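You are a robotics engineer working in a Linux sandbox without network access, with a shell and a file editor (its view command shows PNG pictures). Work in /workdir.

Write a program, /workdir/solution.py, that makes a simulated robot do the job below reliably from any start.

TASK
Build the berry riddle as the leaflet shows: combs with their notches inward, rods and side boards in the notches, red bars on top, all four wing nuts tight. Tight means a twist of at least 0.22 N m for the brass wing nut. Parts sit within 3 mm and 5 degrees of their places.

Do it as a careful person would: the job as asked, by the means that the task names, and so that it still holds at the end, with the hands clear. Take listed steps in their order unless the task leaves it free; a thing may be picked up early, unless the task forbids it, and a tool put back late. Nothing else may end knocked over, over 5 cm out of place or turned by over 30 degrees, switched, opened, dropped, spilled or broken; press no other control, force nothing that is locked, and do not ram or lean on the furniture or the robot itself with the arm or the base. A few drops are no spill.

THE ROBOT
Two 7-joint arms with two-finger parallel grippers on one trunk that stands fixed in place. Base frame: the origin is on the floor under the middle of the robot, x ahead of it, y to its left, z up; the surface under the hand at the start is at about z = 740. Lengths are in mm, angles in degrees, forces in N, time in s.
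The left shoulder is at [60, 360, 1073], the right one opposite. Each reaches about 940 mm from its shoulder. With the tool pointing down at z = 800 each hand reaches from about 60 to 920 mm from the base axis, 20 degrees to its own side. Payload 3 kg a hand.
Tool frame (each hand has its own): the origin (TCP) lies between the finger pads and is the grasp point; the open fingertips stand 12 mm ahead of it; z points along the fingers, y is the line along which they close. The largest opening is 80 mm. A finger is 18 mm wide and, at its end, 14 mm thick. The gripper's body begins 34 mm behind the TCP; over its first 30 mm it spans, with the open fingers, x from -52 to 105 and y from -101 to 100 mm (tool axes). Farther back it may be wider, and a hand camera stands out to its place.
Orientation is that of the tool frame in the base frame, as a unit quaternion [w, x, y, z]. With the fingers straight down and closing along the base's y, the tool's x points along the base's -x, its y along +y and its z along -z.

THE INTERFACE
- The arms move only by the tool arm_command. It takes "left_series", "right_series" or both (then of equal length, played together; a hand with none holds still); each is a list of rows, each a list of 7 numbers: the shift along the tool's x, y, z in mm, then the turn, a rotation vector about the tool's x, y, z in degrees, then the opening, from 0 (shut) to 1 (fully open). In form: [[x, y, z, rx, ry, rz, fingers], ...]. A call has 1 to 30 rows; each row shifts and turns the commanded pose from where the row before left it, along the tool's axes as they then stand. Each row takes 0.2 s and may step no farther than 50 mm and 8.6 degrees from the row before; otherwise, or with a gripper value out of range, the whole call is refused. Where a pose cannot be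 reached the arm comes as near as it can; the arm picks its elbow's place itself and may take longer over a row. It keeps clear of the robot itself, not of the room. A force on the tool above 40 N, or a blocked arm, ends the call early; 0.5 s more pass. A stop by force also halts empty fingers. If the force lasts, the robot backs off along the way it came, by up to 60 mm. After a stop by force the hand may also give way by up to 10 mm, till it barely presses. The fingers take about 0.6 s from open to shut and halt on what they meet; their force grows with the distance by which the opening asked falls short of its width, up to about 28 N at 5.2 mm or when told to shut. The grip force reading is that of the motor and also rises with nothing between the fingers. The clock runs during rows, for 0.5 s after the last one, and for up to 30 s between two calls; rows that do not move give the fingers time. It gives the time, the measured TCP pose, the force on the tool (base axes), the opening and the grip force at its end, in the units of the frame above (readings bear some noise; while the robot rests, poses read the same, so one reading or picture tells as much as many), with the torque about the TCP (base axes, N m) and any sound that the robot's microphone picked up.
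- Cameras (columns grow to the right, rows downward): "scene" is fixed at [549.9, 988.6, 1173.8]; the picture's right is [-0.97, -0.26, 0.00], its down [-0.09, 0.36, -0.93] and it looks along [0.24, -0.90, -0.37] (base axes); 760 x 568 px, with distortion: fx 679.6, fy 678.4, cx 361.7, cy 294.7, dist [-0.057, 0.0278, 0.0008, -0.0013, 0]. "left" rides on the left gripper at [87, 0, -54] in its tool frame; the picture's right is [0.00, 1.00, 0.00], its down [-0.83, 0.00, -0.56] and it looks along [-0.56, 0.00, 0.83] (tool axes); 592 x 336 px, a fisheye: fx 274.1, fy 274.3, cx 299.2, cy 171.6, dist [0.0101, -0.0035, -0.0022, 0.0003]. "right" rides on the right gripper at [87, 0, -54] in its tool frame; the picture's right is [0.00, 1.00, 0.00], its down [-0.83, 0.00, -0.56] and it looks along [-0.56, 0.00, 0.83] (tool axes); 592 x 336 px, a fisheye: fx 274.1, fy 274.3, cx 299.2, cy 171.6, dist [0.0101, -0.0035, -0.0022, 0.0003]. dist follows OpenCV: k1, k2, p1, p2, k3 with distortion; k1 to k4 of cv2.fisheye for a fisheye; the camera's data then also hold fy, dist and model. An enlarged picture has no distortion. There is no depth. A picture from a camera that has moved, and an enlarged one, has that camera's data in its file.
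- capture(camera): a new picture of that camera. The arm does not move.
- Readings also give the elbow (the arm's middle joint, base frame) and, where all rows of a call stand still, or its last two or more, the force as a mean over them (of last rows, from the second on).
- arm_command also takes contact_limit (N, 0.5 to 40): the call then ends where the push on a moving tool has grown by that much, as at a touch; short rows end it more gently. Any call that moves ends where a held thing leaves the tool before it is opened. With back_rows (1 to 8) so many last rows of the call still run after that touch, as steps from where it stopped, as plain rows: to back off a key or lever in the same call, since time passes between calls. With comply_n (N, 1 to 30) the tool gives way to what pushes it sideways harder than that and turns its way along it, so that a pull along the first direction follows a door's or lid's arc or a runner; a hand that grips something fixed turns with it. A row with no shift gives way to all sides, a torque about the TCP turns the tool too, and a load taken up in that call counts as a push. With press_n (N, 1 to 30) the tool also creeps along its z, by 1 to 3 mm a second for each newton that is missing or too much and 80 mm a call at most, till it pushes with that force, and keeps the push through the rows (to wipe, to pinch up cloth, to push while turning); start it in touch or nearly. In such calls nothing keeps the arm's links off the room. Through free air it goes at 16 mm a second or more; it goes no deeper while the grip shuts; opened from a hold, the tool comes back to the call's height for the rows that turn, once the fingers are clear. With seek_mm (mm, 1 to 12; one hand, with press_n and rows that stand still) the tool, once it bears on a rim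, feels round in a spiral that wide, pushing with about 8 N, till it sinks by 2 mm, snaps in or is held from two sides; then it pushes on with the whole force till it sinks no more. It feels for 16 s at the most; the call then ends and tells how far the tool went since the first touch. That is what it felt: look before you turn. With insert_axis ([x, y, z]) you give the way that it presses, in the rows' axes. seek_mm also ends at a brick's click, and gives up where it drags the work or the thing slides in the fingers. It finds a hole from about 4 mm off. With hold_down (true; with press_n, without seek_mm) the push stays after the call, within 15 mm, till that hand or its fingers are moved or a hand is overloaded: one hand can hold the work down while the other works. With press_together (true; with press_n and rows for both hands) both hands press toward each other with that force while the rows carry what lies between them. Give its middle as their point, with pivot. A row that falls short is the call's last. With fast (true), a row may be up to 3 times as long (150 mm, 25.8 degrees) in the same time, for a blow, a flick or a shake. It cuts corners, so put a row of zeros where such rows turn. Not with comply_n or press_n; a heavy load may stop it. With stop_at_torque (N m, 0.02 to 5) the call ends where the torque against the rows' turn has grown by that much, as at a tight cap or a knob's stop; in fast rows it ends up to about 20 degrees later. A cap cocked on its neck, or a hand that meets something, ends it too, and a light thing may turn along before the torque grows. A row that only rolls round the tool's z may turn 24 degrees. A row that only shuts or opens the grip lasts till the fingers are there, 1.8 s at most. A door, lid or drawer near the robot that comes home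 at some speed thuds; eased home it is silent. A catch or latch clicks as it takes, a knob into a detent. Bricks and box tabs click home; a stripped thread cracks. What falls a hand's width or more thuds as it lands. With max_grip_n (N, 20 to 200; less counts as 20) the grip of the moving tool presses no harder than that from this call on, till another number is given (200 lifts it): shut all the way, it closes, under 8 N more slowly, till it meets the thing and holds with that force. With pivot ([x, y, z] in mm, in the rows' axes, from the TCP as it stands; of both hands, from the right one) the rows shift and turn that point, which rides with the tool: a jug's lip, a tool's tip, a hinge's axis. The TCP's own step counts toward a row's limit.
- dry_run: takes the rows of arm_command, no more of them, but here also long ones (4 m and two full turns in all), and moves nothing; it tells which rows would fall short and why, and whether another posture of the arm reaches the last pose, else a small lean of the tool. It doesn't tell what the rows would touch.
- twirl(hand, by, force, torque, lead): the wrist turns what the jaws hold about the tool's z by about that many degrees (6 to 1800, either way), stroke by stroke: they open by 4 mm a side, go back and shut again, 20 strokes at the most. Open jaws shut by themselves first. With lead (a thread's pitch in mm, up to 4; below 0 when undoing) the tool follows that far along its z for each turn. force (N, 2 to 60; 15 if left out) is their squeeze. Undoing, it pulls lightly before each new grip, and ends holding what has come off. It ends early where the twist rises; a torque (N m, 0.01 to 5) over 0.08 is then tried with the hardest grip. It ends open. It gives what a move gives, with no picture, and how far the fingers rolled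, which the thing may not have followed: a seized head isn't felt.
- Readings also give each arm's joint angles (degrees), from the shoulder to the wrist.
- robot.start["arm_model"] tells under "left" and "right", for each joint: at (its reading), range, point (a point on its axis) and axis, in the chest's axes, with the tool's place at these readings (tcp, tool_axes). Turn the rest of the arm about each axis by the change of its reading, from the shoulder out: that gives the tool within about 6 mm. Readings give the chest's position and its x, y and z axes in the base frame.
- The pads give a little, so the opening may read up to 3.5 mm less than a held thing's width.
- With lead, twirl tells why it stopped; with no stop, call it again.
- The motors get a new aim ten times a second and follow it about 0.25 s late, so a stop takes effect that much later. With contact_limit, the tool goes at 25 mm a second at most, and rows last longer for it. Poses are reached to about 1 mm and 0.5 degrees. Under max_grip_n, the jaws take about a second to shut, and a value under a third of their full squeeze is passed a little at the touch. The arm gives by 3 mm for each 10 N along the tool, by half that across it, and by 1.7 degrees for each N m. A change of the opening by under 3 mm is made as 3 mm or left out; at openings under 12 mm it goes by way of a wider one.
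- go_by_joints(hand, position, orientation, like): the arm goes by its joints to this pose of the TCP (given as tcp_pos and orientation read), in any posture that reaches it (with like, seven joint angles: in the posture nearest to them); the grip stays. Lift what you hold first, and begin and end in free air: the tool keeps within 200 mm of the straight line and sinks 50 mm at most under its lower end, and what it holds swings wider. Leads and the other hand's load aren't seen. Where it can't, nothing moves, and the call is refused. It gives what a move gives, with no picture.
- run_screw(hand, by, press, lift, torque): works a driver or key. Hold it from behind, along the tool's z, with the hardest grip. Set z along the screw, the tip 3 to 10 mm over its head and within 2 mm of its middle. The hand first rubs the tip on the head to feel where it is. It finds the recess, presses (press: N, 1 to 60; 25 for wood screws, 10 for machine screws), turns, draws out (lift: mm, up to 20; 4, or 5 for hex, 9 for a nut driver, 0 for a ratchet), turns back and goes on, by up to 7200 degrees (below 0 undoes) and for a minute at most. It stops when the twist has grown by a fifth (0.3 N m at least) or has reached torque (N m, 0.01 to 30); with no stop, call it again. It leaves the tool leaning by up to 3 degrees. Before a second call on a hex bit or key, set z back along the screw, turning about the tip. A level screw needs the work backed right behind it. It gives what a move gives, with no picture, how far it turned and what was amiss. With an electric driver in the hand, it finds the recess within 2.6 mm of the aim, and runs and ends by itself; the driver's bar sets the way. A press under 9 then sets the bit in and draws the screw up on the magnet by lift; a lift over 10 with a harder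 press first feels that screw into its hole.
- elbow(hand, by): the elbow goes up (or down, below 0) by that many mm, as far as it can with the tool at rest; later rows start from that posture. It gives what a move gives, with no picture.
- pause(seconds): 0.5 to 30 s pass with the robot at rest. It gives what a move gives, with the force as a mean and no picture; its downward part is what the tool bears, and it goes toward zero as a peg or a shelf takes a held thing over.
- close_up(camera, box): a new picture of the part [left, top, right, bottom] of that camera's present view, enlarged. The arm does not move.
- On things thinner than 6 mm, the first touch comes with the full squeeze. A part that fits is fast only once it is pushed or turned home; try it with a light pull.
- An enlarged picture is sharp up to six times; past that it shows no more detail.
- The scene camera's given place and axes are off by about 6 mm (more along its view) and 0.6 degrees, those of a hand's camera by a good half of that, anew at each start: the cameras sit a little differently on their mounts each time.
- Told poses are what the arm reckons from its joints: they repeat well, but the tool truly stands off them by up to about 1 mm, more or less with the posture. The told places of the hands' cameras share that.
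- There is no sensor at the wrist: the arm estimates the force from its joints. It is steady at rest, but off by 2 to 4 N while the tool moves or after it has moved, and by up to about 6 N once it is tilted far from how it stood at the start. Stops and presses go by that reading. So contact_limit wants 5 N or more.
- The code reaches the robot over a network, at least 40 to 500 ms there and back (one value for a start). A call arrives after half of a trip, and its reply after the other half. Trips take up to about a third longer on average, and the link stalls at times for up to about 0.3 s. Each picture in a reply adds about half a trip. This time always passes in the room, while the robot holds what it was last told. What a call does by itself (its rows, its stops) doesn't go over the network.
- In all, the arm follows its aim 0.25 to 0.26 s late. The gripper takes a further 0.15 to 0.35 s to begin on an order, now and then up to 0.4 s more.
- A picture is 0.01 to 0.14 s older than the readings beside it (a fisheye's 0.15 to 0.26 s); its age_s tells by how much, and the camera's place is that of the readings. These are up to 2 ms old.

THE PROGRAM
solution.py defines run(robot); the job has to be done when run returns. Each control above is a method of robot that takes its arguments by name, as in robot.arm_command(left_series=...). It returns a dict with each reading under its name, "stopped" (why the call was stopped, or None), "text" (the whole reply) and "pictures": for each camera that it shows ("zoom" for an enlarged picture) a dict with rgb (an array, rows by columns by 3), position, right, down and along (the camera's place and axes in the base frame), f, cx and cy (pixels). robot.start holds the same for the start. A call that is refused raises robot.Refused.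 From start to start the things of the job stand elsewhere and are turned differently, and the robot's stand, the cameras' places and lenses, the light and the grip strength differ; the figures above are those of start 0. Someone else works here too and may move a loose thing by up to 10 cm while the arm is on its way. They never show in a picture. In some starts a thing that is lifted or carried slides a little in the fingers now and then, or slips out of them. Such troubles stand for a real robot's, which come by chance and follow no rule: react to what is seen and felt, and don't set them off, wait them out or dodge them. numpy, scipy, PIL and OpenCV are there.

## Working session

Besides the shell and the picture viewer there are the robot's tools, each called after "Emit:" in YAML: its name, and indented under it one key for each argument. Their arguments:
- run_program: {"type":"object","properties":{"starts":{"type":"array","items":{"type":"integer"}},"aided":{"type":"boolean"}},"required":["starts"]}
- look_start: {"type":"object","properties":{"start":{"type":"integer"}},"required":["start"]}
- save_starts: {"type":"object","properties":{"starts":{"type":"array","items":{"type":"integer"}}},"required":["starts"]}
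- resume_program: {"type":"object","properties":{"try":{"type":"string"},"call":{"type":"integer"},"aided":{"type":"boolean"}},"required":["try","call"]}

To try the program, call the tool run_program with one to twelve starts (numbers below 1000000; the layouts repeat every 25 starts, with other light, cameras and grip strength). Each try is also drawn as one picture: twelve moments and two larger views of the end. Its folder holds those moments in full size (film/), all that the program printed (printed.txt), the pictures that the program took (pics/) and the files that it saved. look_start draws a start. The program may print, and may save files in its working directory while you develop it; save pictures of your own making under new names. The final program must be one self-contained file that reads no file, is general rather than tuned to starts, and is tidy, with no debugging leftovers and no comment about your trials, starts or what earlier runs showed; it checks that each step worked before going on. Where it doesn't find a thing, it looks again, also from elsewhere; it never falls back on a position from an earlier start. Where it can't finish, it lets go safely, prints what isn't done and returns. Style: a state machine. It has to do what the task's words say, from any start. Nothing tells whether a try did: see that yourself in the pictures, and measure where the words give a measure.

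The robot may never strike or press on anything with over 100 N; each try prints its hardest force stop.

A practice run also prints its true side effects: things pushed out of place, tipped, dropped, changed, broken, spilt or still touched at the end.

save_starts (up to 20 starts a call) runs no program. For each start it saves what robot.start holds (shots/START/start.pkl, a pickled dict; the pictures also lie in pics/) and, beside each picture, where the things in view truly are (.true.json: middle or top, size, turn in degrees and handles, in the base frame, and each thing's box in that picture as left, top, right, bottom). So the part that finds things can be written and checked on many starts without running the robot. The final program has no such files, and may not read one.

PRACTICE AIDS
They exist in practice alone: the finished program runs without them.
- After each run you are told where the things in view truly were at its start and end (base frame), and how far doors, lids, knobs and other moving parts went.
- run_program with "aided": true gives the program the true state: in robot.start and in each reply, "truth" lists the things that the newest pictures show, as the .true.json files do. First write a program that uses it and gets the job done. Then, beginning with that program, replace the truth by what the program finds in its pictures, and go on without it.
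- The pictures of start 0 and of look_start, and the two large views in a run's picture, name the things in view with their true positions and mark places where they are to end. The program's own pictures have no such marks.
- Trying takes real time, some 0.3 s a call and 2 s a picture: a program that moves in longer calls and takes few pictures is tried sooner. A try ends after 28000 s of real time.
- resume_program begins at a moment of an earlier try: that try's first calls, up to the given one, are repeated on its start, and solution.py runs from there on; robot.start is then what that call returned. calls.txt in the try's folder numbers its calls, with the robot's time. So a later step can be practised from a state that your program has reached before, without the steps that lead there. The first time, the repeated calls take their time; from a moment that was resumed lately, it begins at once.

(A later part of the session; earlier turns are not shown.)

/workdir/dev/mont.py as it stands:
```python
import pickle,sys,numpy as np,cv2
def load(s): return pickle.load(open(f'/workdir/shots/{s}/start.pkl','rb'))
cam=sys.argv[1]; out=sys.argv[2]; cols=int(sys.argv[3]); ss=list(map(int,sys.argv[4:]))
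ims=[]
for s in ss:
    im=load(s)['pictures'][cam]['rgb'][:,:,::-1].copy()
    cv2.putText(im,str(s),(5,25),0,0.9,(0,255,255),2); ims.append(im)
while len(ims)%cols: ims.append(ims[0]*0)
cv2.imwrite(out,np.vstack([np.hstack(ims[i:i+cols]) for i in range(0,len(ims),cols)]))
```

View /tmp/a.png

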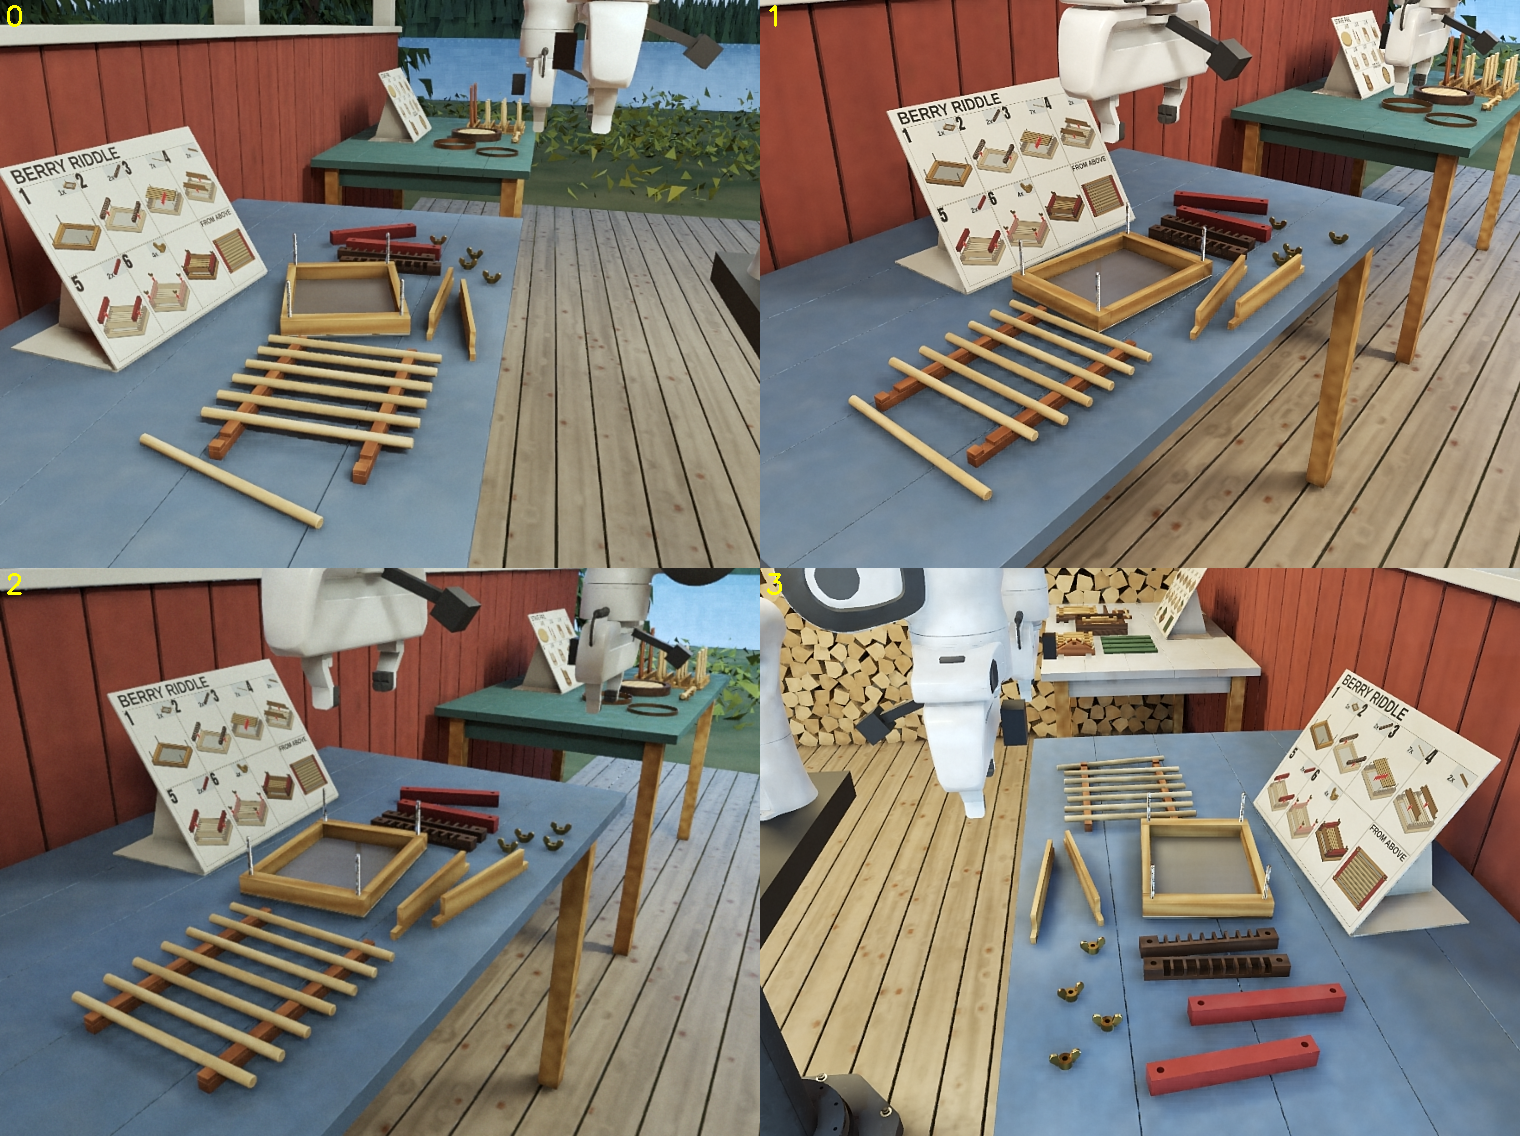

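View /tmp/b.png

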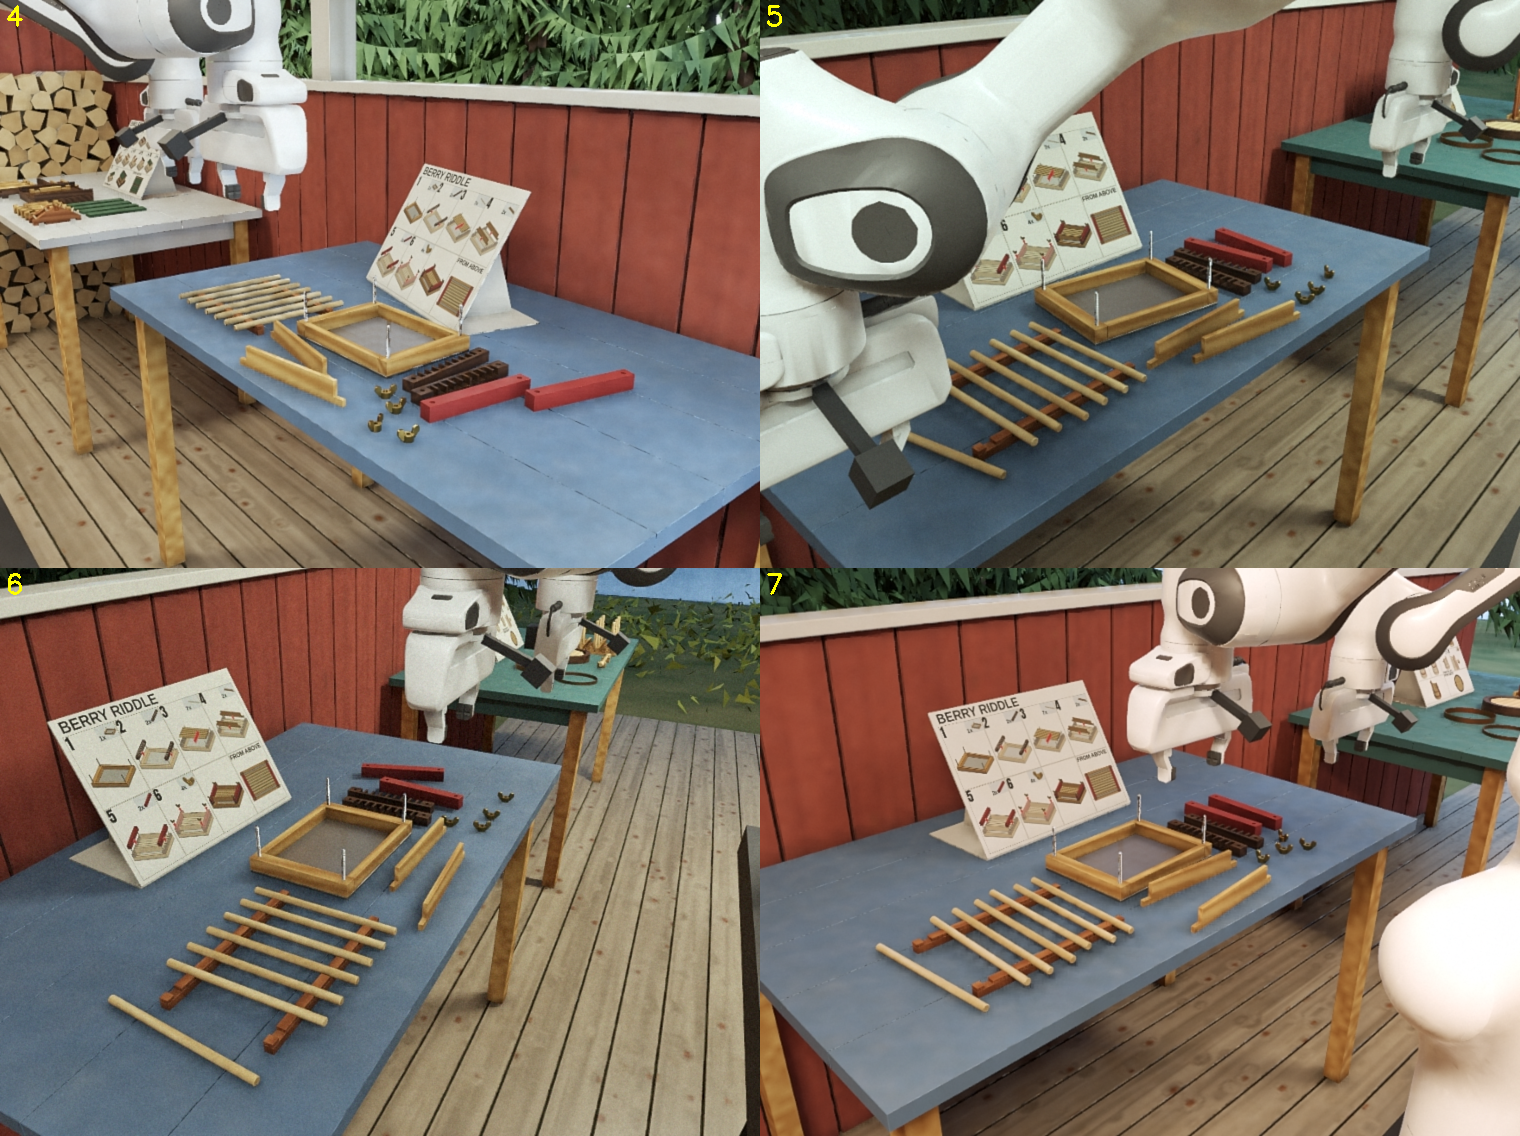

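```bash
cd /workdir; python3 - <<'E'
import json,glob,pickle
for s in range(30):
    th={}
    for c in ['scene','left','right']:
        for t in json.load(open(f'/workdir/shots/{s}/pics/000_{c}.true.json'))['things']:
            th[(t['name'],tuple(t['centre']))]=t
    d=pickle.load(open(f'shots/{s}/start.pkl','rb'))
    print('==',s,'L',d['left_tcp_pos'],d['left_orientation'],'R',d['right_tcp_pos'],d['right_orientation'],'chest',d['chest position'],'cam',d['pictures']['scene']['position'], d['pictures']['left']['f'],d['pictures']['left']['rgb'].shape)
    names={}
    for k in sorted(th):
        t=th[k]; names.setdefault(t['name'],[]).append('%d,%d,%d/%d'%(*t['centre'],t['yaw']))
    print('   ',' | '.join(n.split()[-1]+' '+' '.join(v if n!='birch rod' else [str(len(v)),v[0],v[-1]]) for n,v in names.items()))
E
```

```text
== 0 L [488.2, 231.9, 1091.5] [0.001, 0.001, 1.0, 0.0] R [551.1, -278.9, 1019.0] [0.0, 0.0, 1.0, 0.0] chest [0.1, -0.0, 1073.2] cam [ 549.9  988.6 1173.8] 274.1 (336, 592, 3)
    rod 7 770,183,758/0 825,480,746/-19 | nut 609,-181,750/-18 659,-246,750/-3 | bar 815,-286,753/-90 878,-379,753/-55 | comb 800,-193,750/-86 820,-241,750/90 | base 838,-4,785/-72 | board 631,22,759/-79 678,-30,759/-90
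== 1 L [621.7, 245.7, 1078.2] [0.001, 0.0, 1.0, 0.0] R [518.1, -317.1, 1049.8] [0.0, 0.0, 1.0, 0.0] chest [-0.1, -0.1, 1072.8] cam [ 227.4  805.7 1237.6] 274.1 (336, 592, 3)
    rod 7 763,466,746/-3 778,388,758/0 | nut 654,-222,750/1 655,-266,750/0 | bar 814,-298,753/-88 875,-398,753/-69 | comb 806,-191,750/-90 818,-247,750/88 | base 831,17,785/-97 | board 614,-93,759/-90 666,-36,759/-79
== 2 L [641.1, 262.0, 1079.8] [0.0, -0.001, 1.0, 0.0] R [545.9, -238.2, 998.8] [0.0, 0.0, 1.0, 0.0] chest [-0.0, -0.1, 1073.1] cam [ 304.3  781.6 1185.4] 274.1 (336, 592, 3)
    rod 7 770,183,758/0 770,429,758/0 | nut 659,-282,750/-6 667,-227,750/-4 | bar 812,-296,753/-89 855,-398,753/-68 | comb 811,-201,750/-90 813,-244,750/92 | base 854,-14,785/-81 | board 635,-56,759/-98 687,-2,759/-87
== 3 L [597.3, 210.1, 1002.6] [0.0, 0.002, 1.0, 0.001] R [573.8, -246.7, 1036.0] [0.001, 0.0, 1.0, 0.0] chest [0.1, -0.0, 1073.0] cam [ 669.1 -835.6 1299.6] 274.1 (336, 592, 3)
    rod 7 752,464,746/8 776,264,758/0 | nut 652,-262,750/23 683,-174,750/15 | bar 828,-395,753/-83 890,-309,753/-88 | comb 844,-233,750/87 844,-183,750/-89 | base 868,9,785/-96 | board 612,-29,759/-96 673,1,759/-78
== 4 L [572.3, 201.8, 1054.2] [0.0, 0.0, 1.0, 0.0] R [479.3, -206.9, 1082.1] [0.0, -0.001, 1.0, 0.0] chest [-0.2, -0.0, 1073.0] cam [   44.3 -1011.   1238.4] 274.1 (336, 592, 3)
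    rod 7 770,183,758/0 770,429,758/0 | nut 627,-267,750/19 705,-193,750/-23 | bar 795,-299,753/-97 941,-378,753/-103 | comb 820,-241,750/90 839,-190,750/-84 | base 838,-14,785/-89 | board 614,-60,759/-81 683,20,759/-99
== 5 L [464.9, 718.9, 984.7] [0.0, 0.001, 1.0, 0.0] R [492.1, -242.2, 1020.5] [0.0, 0.0, 1.0, 0.0] chest [0.1, -0.1, 1073.2] cam [  44.4  873.2 1320. ] 274.1 (336, 592, 3)
    rod 7 757,474,746/13 770,388,758/0 | nut 628,-226,750/18 634,-276,750/-2 | bar 834,-364,753/-98 846,-292,753/-85 | comb 818,-188,750/-92 833,-239,750/92 | base 854,-3,785/-101 | board 623,-46,759/-98 680,13,759/-90
== 6 L [585.9, 178.3, 1083.8] [0.0, 0.002, 1.0, 0.001] R [546.5, -216.5, 1051.7] [0.0, 0.0, 1.0, 0.0] chest [0.2, 0.0, 1073.0] cam [ 360.3  855.6 1302.1] 274.1 (336, 592, 3)
    rod 7 770,183,758/0 798,481,746/-5 | nut 642,-221,750/23 705,-211,750/9 | bar 808,-306,753/-95 889,-396,753/-72 | comb 839,-194,750/-90 852,-245,750/91 | base 854,-8,785/-91 | board 633,19,759/-86 707,-60,759/-90
== 7 L [526.3, 198.9, 1062.8] [0.0, 0.001, 1.0, 0.0] R [528.5, -204.2, 999.4] [0.0, 0.001, 1.0, 0.0] chest [0.0, -0.0, 1072.9] cam [ -78.5  918.5 1361.8] 274.1 (336, 592, 3)
    rod 7 770,183,758/0 781,264,758/0 | nut 673,-273,750/22 678,-208,750/-8 | bar 845,-371,753/-93 854,-302,753/-89 | comb 813,-255,750/91 814,-201,750/-90 | base 846,-14,785/-87 | board 607,-27,759/-84 708,-32,759/-92
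== 8 L [651.0, 194.5, 1080.6] [0.0, 0.0, 1.0, 0.0] R [584.4, -365.1, 990.8] [0.0, 0.0, 1.0, 0.0] chest [-0.1, 0.1, 1073.1] cam [ 405.6 -839.3 1073.8] 274.1 (336, 592, 3)
    rod 7 770,183,758/0 781,263,758/0 | nut 655,-272,750/19 686,-196,750/32 | bar 812,-283,753/-89 889,-335,753/-86 | comb 820,-241,750/90 836,-191,750/-93 | base 834,-7,785/-83 | board 618,-33,759/-97 680,-38,759/-94
== 9 L [381.4, 629.9, 994.5] [0.0, 0.0, 1.0, 0.0] R [589.1, -242.6, 1076.9] [0.0, -0.001, 1.0, 0.0] chest [0.1, 0.1, 1073.1] cam [ 319.6 -829.2 1245.3] 274.1 (336, 592, 3)
    rod 7 770,183,758/0 797,475,746/-2 | nut 657,-210,750/-4 676,-252,750/-13 | bar 807,-379,753/-105 857,-295,753/-84 | comb 820,-241,750/90 849,-183,750/-85 | base 801,-12,785/-87 | board 613,-117,759/-88 648,-26,759/-91
== 10 L [581.9, 222.7, 1069.9] [0.0, 0.0, 1.0, 0.0] R [532.3, -205.7, 1084.5] [0.001, 0.0, 1.0, 0.0] chest [-0.2, -0.2, 1072.8] cam [ 313.8 -794.4 1299.4] 274.1 (336, 592, 3)
    rod 7 770,183,758/0 891,463,746/-21 | nut 620,-215,750/-16 708,-283,750/7 | bar 839,-397,753/-98 856,-291,753/-91 | comb 820,-241,750/90 844,-194,750/-86 | base 806,-11,785/-94 | board 624,36,759/-92 661,-37,759/-86
== 11 L [574.7, 208.1, 1031.8] [0.0, 0.0, 1.0, 0.0] R [563.6, -223.7, 1005.3] [0.0, 0.0, 1.0, 0.0] chest [-0.0, -0.1, 1073.0] cam [ 139.8  790.2 1221.9] 274.1 (336, 592, 3)
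    rod 7 770,183,758/0 841,477,746/24 | nut 617,-165,750/30 673,-225,750/18 | bar 811,-291,753/-86 820,-371,753/-72 | comb 820,-241,750/90 832,-189,750/-82 | base 830,19,785/-87 | board 642,26,759/-86 695,-52,759/-83
== 12 L [550.1, 230.6, 993.8] [0.0, -0.001, 1.0, -0.002] R [601.7, -229.5, 1014.2] [0.0, -0.001, 1.0, 0.0] chest [0.0, -0.2, 1072.9] cam [ 616.4  898.6 1247. ] 274.1 (336, 592, 3)
    rod 7 770,183,758/0 821,431,756/-6 | nut 611,-188,750/-5 640,-224,750/-11 | bar 806,-294,753/-87 861,-399,753/-92 | comb 798,-188,750/-87 816,-242,750/91 | base 809,-10,785/-90 | board 620,0,759/-83 671,-42,759/-88
== 13 L [586.3, 227.3, 1065.9] [0.0, 0.0, 1.0, 0.0] R [534.3, -238.8, 1039.7] [-0.001, -0.001, 1.0, -0.002] chest [-0.1, 0.1, 1073.0] cam [ 351.9  865.1 1160.6] 274.1 (336, 592, 3)
    rod 7 762,387,758/0 839,148,746/-3 | nut 628,-139,750/0 698,-181,750/10 | bar 804,-368,753/-106 841,-289,753/-87 | comb 832,-238,750/90 839,-195,750/-89 | base 863,-18,785/-87 | board 617,37,759/-79 706,-15,759/-98
== 14 L [606.4, 198.7, 1024.9] [0.0, 0.0, 1.0, 0.0] R [562.7, -309.5, 1022.9] [0.0, -0.003, 1.0, -0.003] chest [-0.1, -0.1, 1072.8] cam [ 619.5 -900.7 1080.5] 274.1 (336, 592, 3)
    rod 7 770,183,758/0 783,467,746/-5 | nut 621,-279,750/-12 647,-218,750/-10 | bar 815,-295,753/-84 832,-380,753/-72 | comb 798,-190,750/-85 820,-241,750/90 | base 845,-7,785/-100 | board 613,-56,759/-88 667,-48,759/-95
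== 15 L [472.3, 710.1, 985.8] [0.0, 0.0, 1.0, 0.001] R [608.5, -243.4, 1025.9] [-0.001, 0.0, 1.0, 0.0] chest [-0.2, -0.1, 1072.9] cam [ 637.7 -875.9 1291. ] 274.1 (336, 592, 3)
    rod 7 724,467,746/14 770,388,758/0 | nut 620,-158,750/18 667,-275,750/5 | bar 815,-287,753/-88 818,-383,753/-64 | comb 809,-231,750/89 820,-185,750/-90 | base 811,-24,785/-92 | board 652,1,759/-89 680,-28,759/-89
== 16 L [620.2, 288.9, 1085.1] [-0.001, 0.0, 1.0, 0.0] R [575.2, -295.6, 1034.9] [0.0, 0.0, 1.0, 0.0] chest [-0.1, -0.0, 1072.9] cam [ 420.1  912.2 1219.8] 274.1 (336, 592, 3)
    rod 7 770,183,758/0 785,475,746/6 | nut 617,-234,750/-21 672,-183,750/12 | bar 799,-359,753/-87 842,-311,753/-89 | comb 797,-249,750/80 809,-175,750/-79 | base 812,3,785/-90 | board 591,-46,759/-90 660,18,759/-100
== 17 L [597.4, 293.9, 1058.7] [0.0, 0.002, 1.0, 0.0] R [577.3, -339.9, 1072.7] [0.001, 0.0, 1.0, 0.0] chest [0.1, 0.2, 1072.8] cam [ 412.3 -868.2 1229.9] 274.1 (336, 592, 3)
    rod 7 770,183,758/0 886,466,746/-12 | nut 666,-208,750/-13 722,-343,750/20 | bar 853,-394,753/-76 862,-291,753/-86 | comb 820,-241,750/90 842,-197,750/-89 | base 809,-3,785/-84 | board 635,-19,759/-88 670,13,759/-93
== 18 L [497.3, 175.9, 1019.3] [0.0, 0.001, 1.0, 0.0] R [591.5, -213.6, 1038.2] [-0.001, 0.0, 1.0, 0.0] chest [-0.1, -0.0, 1073.2] cam [ 716.5  942.2 1266. ] 274.1 (336, 592, 3)
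    rod 7 770,183,758/0 802,479,746/4 | nut 643,-257,750/-14 730,-237,750/-28 | bar 827,-375,753/-86 844,-312,753/-90 | comb 796,-176,750/-90 881,-262,750/84 | base 849,1,785/-83 | board 620,22,759/-81 674,20,759/-93
== 19 L [559.9, 193.5, 1061.8] [0.001, -0.001, 1.0, 0.0] R [570.8, -230.2, 1067.0] [0.0, 0.0, 1.0, 0.0] chest [-0.0, 0.1, 1072.9] cam [ 390.2  899.7 1162.5] 274.1 (336, 592, 3)
    rod 7 762,182,758/0 780,480,746/0 | nut 624,-220,750/-35 634,-278,750/-3 | bar 816,-286,753/-93 934,-359,753/-98 | comb 811,-193,750/-85 820,-241,750/90 | base 841,-4,785/-85 | board 618,16,759/-85 668,-4,759/-90
== 20 L [489.5, 220.2, 1090.2] [0.0, 0.0, 1.0, 0.0] R [510.0, -263.7, 1078.1] [0.001, 0.0, 1.0, 0.0] chest [0.0, -0.1, 1073.0] cam [ 188.2 -715.8 1106. ] 274.1 (336, 592, 3)
    rod 7 710,468,746/22 770,388,758/0 | nut 643,-192,750/6 649,-237,750/-21 | bar 822,-298,753/-95 829,-398,753/-98 | comb 806,-233,750/92 824,-187,750/-93 | base 825,-9,785/-81 | board 644,-19,759/-86 678,-30,759/-90
== 21 L [531.7, 159.3, 1013.0] [0.001, 0.0, 1.0, 0.0] R [628.8, -228.2, 992.4] [-0.001, 0.001, 1.0, 0.0] chest [-0.1, -0.1, 1072.9] cam [  120.5 -1093.8  1127.1] 274.1 (336, 592, 3)
    rod 7 770,183,758/0 771,477,746/2 | nut 627,-203,750/-23 683,-241,750/-21 | bar 828,-397,753/-72 846,-295,753/-93 | comb 808,-185,750/-88 836,-235,750/94 | base 864,12,785/-100 | board 650,-49,759/-88 704,-5,759/-83
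== 22 L [614.5, 162.7, 1073.1] [0.0, 0.0, 1.0, 0.0] R [571.0, -305.9, 1077.5] [0.0, 0.001, 1.0, 0.0] chest [-0.0, -0.0, 1073.1] cam [ 464.7  992.  1132.5] 274.1 (336, 592, 3)
    rod 7 770,183,758/0 813,478,746/-12 | nut 628,-278,750/8 663,-232,750/-5 | bar 798,-310,753/-90 863,-376,753/-104 | comb 818,-260,750/88 823,-173,750/-95 | base 840,28,785/-91 | board 602,-112,759/-93 677,-52,759/-84
== 23 L [557.3, 247.4, 1024.7] [0.0, 0.001, 1.0, 0.0] R [632.5, -283.7, 1062.3] [0.0, -0.001, 1.0, 0.0] chest [-0.0, 0.0, 1072.9] cam [  42.6 -630.8 1078.8] 274.1 (336, 592, 3)
    rod 7 770,183,758/0 784,479,746/-2 | nut 646,-221,750/-24 722,-318,750/-14 | bar 863,-366,753/-89 878,-301,753/-94 | comb 796,-245,750/91 811,-191,750/-94 | base 801,-6,785/-91 | board 651,-58,759/-91 678,-22,759/-90
== 24 L [619.0, 164.8, 1077.1] [0.0, 0.0, 1.0, 0.0] R [591.7, -314.0, 994.3] [0.0, 0.0, 1.0, 0.0] chest [-0.1, 0.2, 1073.0] cam [ 382.9  944.3 1139.3] 274.1 (336, 592, 3)
    rod 7 770,183,758/0 802,481,746/-11 | nut 628,-204,750/-8 632,-159,750/18 | bar 817,-397,753/-69 886,-296,753/-81 | comb 808,-181,750/-91 833,-236,750/89 | base 842,-17,785/-89 | board 636,16,759/-84 699,-29,759/-97
== 25 L [500.8, 230.3, 1065.2] [-0.001, -0.004, 1.0, 0.0] R [475.9, -194.1, 1078.4] [0.0, 0.0, 1.0, 0.0] chest [0.0, 0.0, 1073.1] cam [ 663.5  986.8 1234.7] 274.1 (336, 592, 3)
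    rod 7 770,183,758/0 825,480,746/-19 | nut 609,-181,750/-18 659,-246,750/-3 | bar 815,-286,753/-90 878,-379,753/-55 | comb 800,-193,750/-86 820,-241,750/90 | base 838,-4,785/-72 | board 631,22,759/-79 678,-30,759/-90
== 26 L [604.7, 206.1, 1082.2] [0.0, 0.0, 1.0, 0.0] R [475.8, -248.7, 1026.5] [0.0, 0.0, 1.0, 0.0] chest [-0.0, 0.1, 1073.0] cam [ 572.5  964.8 1094.6] 274.1 (336, 592, 3)
    rod 7 763,466,746/-3 778,388,758/0 | nut 654,-222,750/1 655,-266,750/0 | bar 814,-298,753/-88 875,-398,753/-69 | comb 806,-191,750/-90 818,-247,750/88 | base 831,17,785/-97 | board 614,-93,759/-90 666,-36,759/-79
== 27 L [591.0, 172.2, 1012.8] [0.0, 0.0, 1.0, 0.0] R [590.3, -214.9, 986.7] [0.0, 0.0, 1.0, 0.0] chest [-0.0, 0.2, 1072.9] cam [ 332.6 -832.  1075.9] 274.1 (336, 592, 3)
    rod 7 770,183,758/0 770,429,758/0 | nut 659,-282,750/-6 667,-227,750/-4 | bar 812,-296,753/-89 855,-398,753/-68 | comb 811,-201,750/-90 813,-244,750/92 | base 854,-14,785/-81 | board 635,-56,759/-98 687,-2,759/-87
== 28 L [495.4, 154.3, 1013.9] [0.0, 0.0, 1.0, 0.0] R [511.6, -226.9, 988.2] [0.0, -0.002, 1.0, 0.0] chest [-0.1, 0.1, 1073.0] cam [ 177.2  774.  1140.9] 274.1 (336, 592, 3)
    rod 7 752,464,746/8 776,264,758/0 | nut 652,-262,750/23 683,-174,750/15 | bar 828,-395,753/-83 890,-309,753/-88 | comb 844,-233,750/87 844,-183,750/-89 | base 868,9,785/-96 | board 612,-29,759/-96 673,1,759/-78
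== 29 L [583.5, 259.3, 1022.6] [0.0, 0.0, 1.0, 0.0] R [577.8, -259.5, 1055.9] [0.0, 0.0, 1.0, 0.0] chest [0.1, 0.2, 1073.0] cam [ 569.9  869.8 1295.9] 274.1 (336, 592, 3)
    rod 7 770,183,758/0 770,429,758/0 | nut 627,-267,750/19 705,-193,750/-23 | bar 795,-299,753/-97 941,-378,753/-103 | comb 820,-241,750/90 839,-190,750/-84 | base 838,-14,785/-89 | board 614,-60,759/-81 683,20,759/-99
```

Emit:
look_start:
  start: 3

```text
time: 0.0
left_tcp_pos: [597.3, 210.1, 1002.6]
left_orientation: [0.0, 0.002, 1.0, 0.001]
left_wrist_force: [0.0, 0.0, 0.0]
left_wrist_torque: [0.0, 0.0, 0.0]
left_finger_gap: 80.0
left_gripper_force: 0.0
left_joint angles: [10.6, 6.1, 5.1, 121.5, -0.8, 52.5, 16.0]
left_elbow: [171.8, 331.9, 1379.1]
right_tcp_pos: [573.8, -246.7, 1036.0]
right_orientation: [0.001, 0.0, 1.0, 0.0]
right_wrist_force: [0.0, 0.0, 0.0]
right_wrist_torque: [0.0, 0.0, 0.0]
right_finger_gap: 80.0
right_gripper_force: 0.0
right_joint angles: [6.9, -1.5, 5.5, 125.8, 0.2, 55.7, 12.3]
right_elbow: [131.9, -343.1, 1391.1]
chest position: [0.1, -0.0, 1073.0]
chest axes: [[1.0, 0.0, 0.0], [0.0, 1.0, 0.0], [0.0, 0.0, 1.0]]
pictures: runs/003_start3/pics/000_scene.png, runs/003_start3/pics/000_right.png, runs/003_start3/pics/000_left.png
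```

View /workdir/runs/003_start3/pics/000_scene.png

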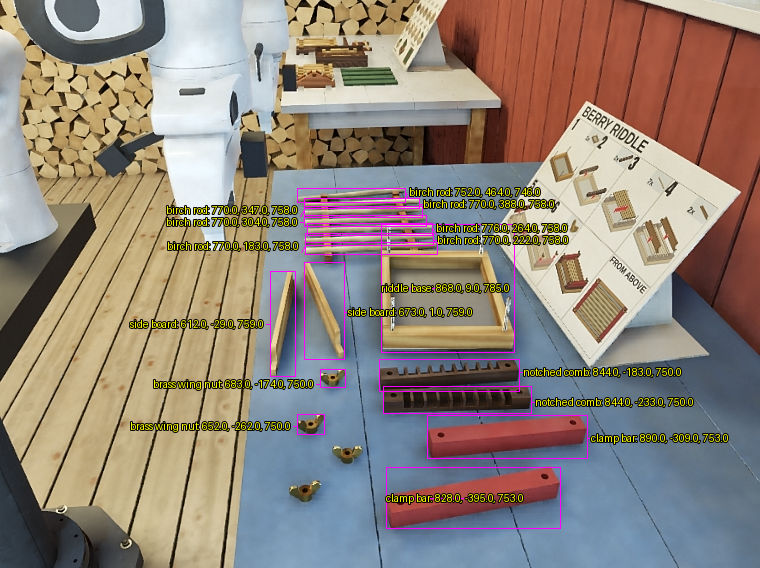

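```bash
cd /workdir; python3 dev/mont.py right /tmp/a.png 2 0 3 5 12 13 16; 
```

```text
(no output)
```

View /tmp/a.png

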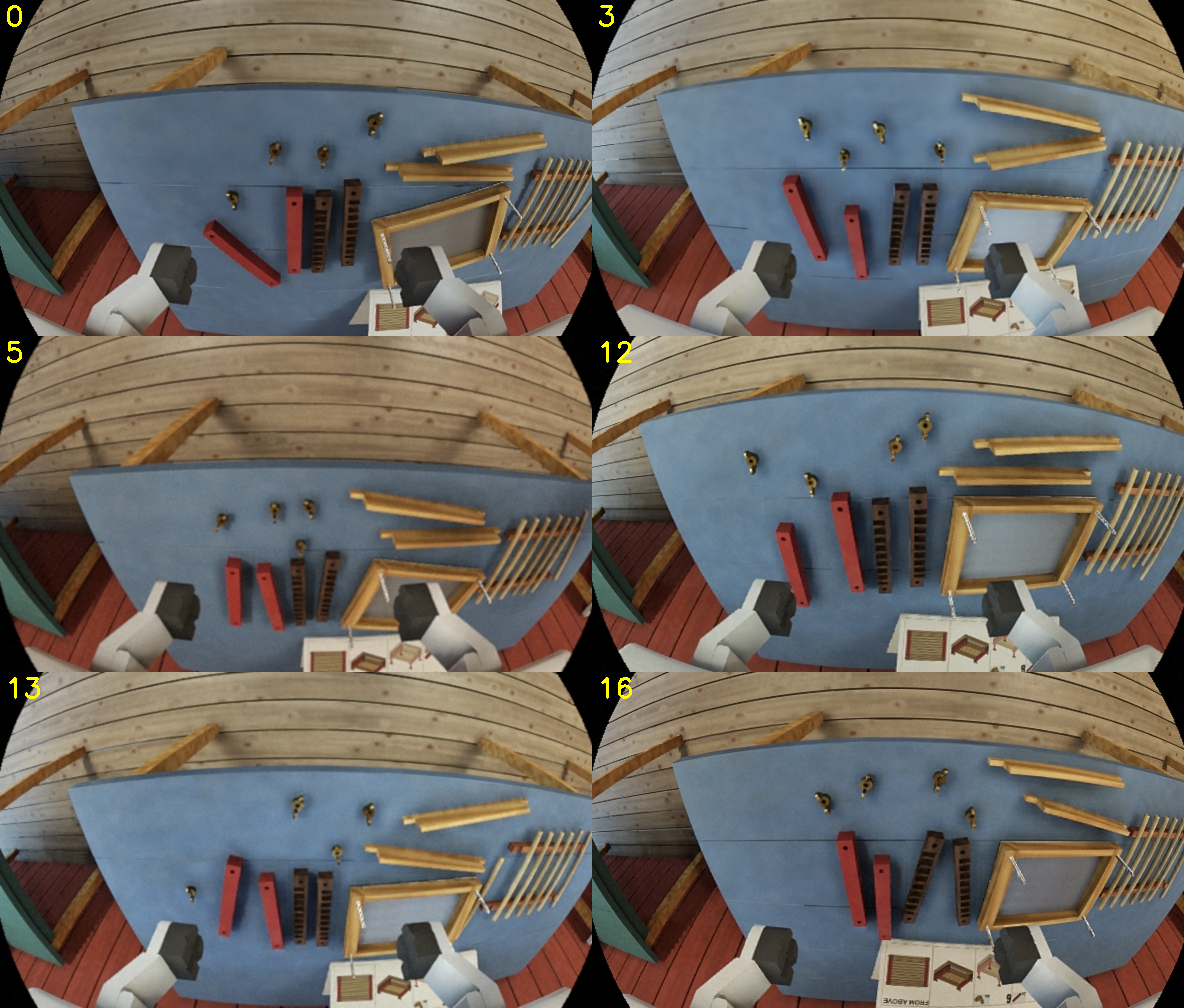

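```bash
cd /workdir; cat > solution.py <<'E'
import numpy as np, pickle, os, sys
def run(robot):
    print(os.getcwd(), sys.version, [a for a in dir(robot) if not a.startswith('_')])
    for box in ([500,90,745,370],[540,100,680,220],[600,150,745,290],[500,190,640,330],[560,240,700,370],[370,340,540,420],[370,220,530,360],[260,250,360,390],[280,400,380,510],[370,405,600,535],[290,180,450,270]):
        r=robot.close_up(camera='scene',box=box)
        p=r['pictures']['zoom']
        print(box,r['time'],{k:(v if k!='rgb' else v.shape) for k,v in p.items()})
    print(r['text'])
    print(r.keys())
E
```

```text
(no output)
```

Emit:
run_program:
  starts: [3]
  aided: true

```text
start 3: the program crashed; ended at 0 s after 1 calls; force stops 0; side effects: none; picture: runs/004_start3/film.png
truly, at the start (base frame, mm): riddle base middle [868.0, 9.0, 785.0], turned -96.0 degrees; birch rod middle [752.0, 464.0, 746.0], turned 8.0 degrees; birch rod middle [770.0, 388.0, 758.0], turned 0.0 degrees; birch rod middle [770.0, 347.0, 758.0], turned 0.0 degrees; birch rod middle [770.0, 304.0, 758.0], turned 0.0 degrees; birch rod middle [776.0, 264.0, 758.0], turned 0.0 degrees; birch rod middle [770.0, 222.0, 758.0], turned 0.0 degrees; birch rod middle [770.0, 183.0, 758.0], turned 0.0 degrees; notched comb middle [844.0, -183.0, 750.0], turned -89.0 degrees; side board middle [612.0, -29.0, 759.0], turned -96.0 degrees; clamp bar middle [890.0, -309.0, 753.0], turned -88.0 degrees; notched comb middle [844.0, -233.0, 750.0], turned 87.0 degrees; side board middle [673.0, 1.0, 759.0], turned -78.0 degrees; clamp bar middle [828.0, -395.0, 753.0], turned -83.0 degrees; brass wing nut middle [683.0, -174.0, 750.0], turned 15.0 degrees; brass wing nut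 middle [652.0, -262.0, 750.0], turned 23.0 degrees
truly, at the end (base frame, mm): riddle base middle [868.0, 9.0, 785.0], turned -96.0 degrees; birch rod middle [752.0, 464.0, 746.0], turned 8.0 degrees; birch rod middle [770.0, 388.0, 758.0], turned 0.0 degrees; birch rod middle [770.0, 347.0, 758.0], turned 0.0 degrees; birch rod middle [770.0, 304.0, 758.0], turned 0.0 degrees; birch rod middle [776.0, 264.0, 758.0], turned 0.0 degrees; birch rod middle [770.0, 222.0, 758.0], turned 0.0 degrees; birch rod middle [770.0, 183.0, 758.0], turned 0.0 degrees; notched comb middle [844.0, -183.0, 750.0], turned -89.0 degrees; side board middle [612.0, -29.0, 759.0], turned -96.0 degrees; clamp bar middle [890.0, -309.0, 753.0], turned -88.0 degrees; notched comb middle [844.0, -233.0, 750.0], turned 87.0 degrees; side board middle [673.0, 1.0, 759.0], turned -78.0 degrees; clamp bar middle [828.0, -395.0, 753.0], turned -83.0 degrees; brass wing nut middle [683.0, -174.0, 750.0], turned 15.0 degrees; brass wing nut middle [652.0, -262.0, 750.0], turned 23.0 degrees
/workdir/runs/004_start3 3.13.15 (main, Aug  5 2026, 12:25:43) [GCC 15.3.0] ['Refused', 'start']
Traceback (most recent call last):
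  File "solution.py", line 7, in run
    print(box,r['time'],{k:(v if k!='rgb' else v.shape) for k,v in p.items()})
              ~^^^^^^^^
KeyError: 'time'
```

```bash
cd /workdir; sed -i "s/r\['time'\],//" solution.py
```

```text
(no output)
```

Emit:
run_program:
  starts: [3]
  aided: true

```text
start 3: the program ran to its end; ended at 3 s after 11 calls; force stops 0; side effects: none; picture: runs/005_start3/film.png
truly, at the start (base frame, mm): riddle base middle [868.0, 9.0, 785.0], turned -96.0 degrees; birch rod middle [752.0, 464.0, 746.0], turned 8.0 degrees; birch rod middle [770.0, 388.0, 758.0], turned 0.0 degrees; birch rod middle [770.0, 347.0, 758.0], turned 0.0 degrees; birch rod middle [770.0, 304.0, 758.0], turned 0.0 degrees; birch rod middle [776.0, 264.0, 758.0], turned 0.0 degrees; birch rod middle [770.0, 222.0, 758.0], turned 0.0 degrees; birch rod middle [770.0, 183.0, 758.0], turned 0.0 degrees; notched comb middle [844.0, -183.0, 750.0], turned -89.0 degrees; side board middle [612.0, -29.0, 759.0], turned -96.0 degrees; clamp bar middle [890.0, -309.0, 753.0], turned -88.0 degrees; notched comb middle [844.0, -233.0, 750.0], turned 87.0 degrees; side board middle [673.0, 1.0, 759.0], turned -78.0 degrees; clamp bar middle [828.0, -395.0, 753.0], turned -83.0 degrees; brass wing nut middle [683.0, -174.0, 750.0], turned 15.0 degrees; brass wing nut middle [652.0, -262.0, 750.0], turned 23.0 degrees
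truly, at the end (base frame, mm): riddle base middle [868.0, 9.0, 785.0], turned -96.0 degrees; birch rod middle [752.0, 464.0, 746.0], turned 8.0 degrees; birch rod middle [770.0, 388.0, 758.0], turned 0.0 degrees; birch rod middle [770.0, 347.0, 758.0], turned 0.0 degrees; birch rod middle [770.0, 304.0, 758.0], turned 0.0 degrees; birch rod middle [776.0, 264.0, 758.0], turned 0.0 degrees; birch rod middle [770.0, 222.0, 758.0], turned 0.0 degrees; birch rod middle [770.0, 183.0, 758.0], turned 0.0 degrees; notched comb middle [844.0, -183.0, 750.0], turned -89.0 degrees; side board middle [612.0, -29.0, 759.0], turned -96.0 degrees; clamp bar middle [890.0, -309.0, 753.0], turned -88.0 degrees; notched comb middle [844.0, -233.0, 750.0], turned 87.0 degrees; side board middle [673.0, 1.0, 759.0], turned -78.0 degrees; clamp bar middle [828.0, -395.0, 753.0], turned -83.0 degrees; brass wing nut middle [683.0, -174.0, 750.0], turned 15.0 degrees; brass wing nut middle [652.0, -262.0, 750.0], turned 23.0 degrees
), 'along': array([ 0.0748,  0.8425, -0.5335]), 'f': 2457.1, 'cx': -871.0, 'cy': 587.5, 'age_s': 0.036, 'rgb': (568, 760, 3)}
[500, 190, 640, 330] {'position': array([ 669.1, -835.6, 1299.6]), 'right': array([ 0.9961, -0.0884,  0.    ]), 'down': array([-0.0472, -0.5314, -0.8458]), 'along': array([ 0.0748,  0.8425, -0.5335]), 'f': 2484.1, 'cx': -462.5, 'cy': 425.6, 'age_s': 0.042, 'rgb': (568, 760, 3)}
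[560, 240, 700, 370] {'position': array([ 669.1, -835.6, 1299.6]), 'right': array([ 0.9961, -0.0884,  0.    ]), 'down': array([-0.0472, -0.5314, -0.8458]), 'along': array([ 0.0748,  0.8425, -0.5335]), 'f': 2664.3, 'cx': -787.2, 'cy': 239.9, 'age_s': 0.038, 'rgb': (568, 760, 3)}
[370, 340, 540, 420] {'position': array([ 669.1, -835.6, 1299.6]), 'right': array([ 0.9961, -0.0884,  0.    ]), 'down': array([-0.0472, -0.5314, -0.8458]), 'along': array([ 0.0748,  0.8425, -0.5335]), 'f': 2754.1, 'cx': -37.0, 'cy': -96.9, 'age_s': 0.024, 'rgb': (568, 760, 3)}
[370, 220, 530, 360] {'position': array([ 669.1, -835.6, 1299.6]), 'right': array([ 0.9961, -0.0884,  0.    ]), 'down': array([-0.0472, -0.5314, -0.8458]), 'along': array([ 0.0748,  0.8425, -0.5335]), 'f': 2502.4, 'cx': 21.9, 'cy': 303.5, 'age_s': 0.054, 'rgb': (568, 760, 3)}
[260, 250, 360, 390] {'position': array([ 669.1, -835.6, 1299.6]), 'right': array([ 0.9961, -0.0884,  0.    ]), 'down': array([-0.0472, -0.5314, -0.8458]), 'along': array([ 0.0748,  0.8425, -0.5335]), 'f': 2511.7, 'cx': 589.3, 'cy': 181.3, 'age_s': 0.026, 'rgb': (568, 760, 3)}
[280, 400, 380, 510] {'position': array([ 669.1, -835.6, 1299.6]), 'right': array([ 0.9961, -0.0884,  0.    ]), 'down': array([-0.0472, -0.5314, -0.8458]), 'along': array([ 0.0748,  0.8425, -0.5335]), 'f': 3167.3, 'cx': 542.2, 'cy': -538.9, 'age_s': 0.042, 'rgb': (568, 760, 3)}
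[370, 405, 600, 535] {'position': array([ 669.1, -835.6, 1299.6]), 'right': array([ 0.9961, -0.0884,  0.    ]), 'down': array([-0.0472, -0.5314, -0.8458]), 'along': array([ 0.0748,  0.8425, -0.5335]), 'f': 2017.2, 'cx': -27.1, 'cy': -292.5, 'age_s': 0.048, 'rgb': (568, 760, 3)}
[290, 180, 450, 270] {'position': array([ 669.1, -835.6, 1299.6]), 'right': array([ 0.9961, -0.0884,  0.    ]), 'down': array([-0.0472, -0.5314, -0.8458]), 'along': array([ 0.0748,  0.8425, -0.5335]), 'f': 2939.8, 'cx': 340.1, 'cy': 616.0, 'age_s': 0.044, 'rgb': (568, 760, 3)}
4.73 times; it has an f, cx and cy of its own
dict_keys(['stopped', 'text', '4.73 times; it has an f, cx and cy of its own', 'truth', 'pictures'])
```

```bash
cd /workdir; ls -R runs/005_start3 | head -60; cat runs/005_start3/calls.txt; python3 - <<'E'
import cv2,numpy as np,glob
fs=sorted(glob.glob('/workdir/runs/005_start3/pics/*zoom*.png')); print(fs)
im=[cv2.imread(f) for f in fs]
cv2.imwrite('/tmp/a.png',np.vstack([np.hstack(im[1:3]),np.hstack(im[3:5])]))
cv2.imwrite('/tmp/b.png',np.vstack([np.hstack(im[5:7]),np.hstack(im[7:9])]))
E
```

```text
runs/005_start3:
calls.txt
film
film.png
pics
printed.txt
solution.py

runs/005_start3/film:
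00_0s.png
01_0s.png
02_0s.png
03_0s.png
04_0s.png
05_0s.png
06_3s.png
07_3s.png
08_3s.png
09_3s.png
10_3s.png
11_3s.png

runs/005_start3/pics:
000_left.json
000_left.png
000_right.json
000_right.png
000_scene.json
000_scene.png
001_zoom.json
001_zoom.png
002_zoom.json
002_zoom.png
003_zoom.json
003_zoom.png
004_zoom.json
004_zoom.png
005_zoom.json
005_zoom.png
006_zoom.json
006_zoom.png
007_zoom.json
007_zoom.png
008_zoom.json
008_zoom.png
009_zoom.json
009_zoom.png
010_zoom.json
010_zoom.png
011_zoom.json
011_zoom.png
1 0.1 s close_up
2 0.3 s close_up
3 0.6 s close_up
4 0.8 s close_up
5 1.1 s close_up
6 1.3 s close_up
7 1.5 s close_up
8 1.8 s close_up
9 2.0 s close_up
10 2.2 s close_up
11 2.5 s close_up
['/workdir/runs/005_start3/pics/001_zoom.png', '/workdir/runs/005_start3/pics/002_zoom.png', '/workdir/runs/005_start3/pics/003_zoom.png', '/workdir/runs/005_start3/pics/004_zoom.png', '/workdir/runs/005_start3/pics/005_zoom.png', '/workdir/runs/005_start3/pics/006_zoom.png', '/workdir/runs/005_start3/pics/007_zoom.png', '/workdir/runs/005_start3/pics/008_zoom.png', '/workdir/runs/005_start3/pics/009_zoom.png', '/workdir/runs/005_start3/pics/010_zoom.png', '/workdir/runs/005_start3/pics/011_zoom.png']
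```

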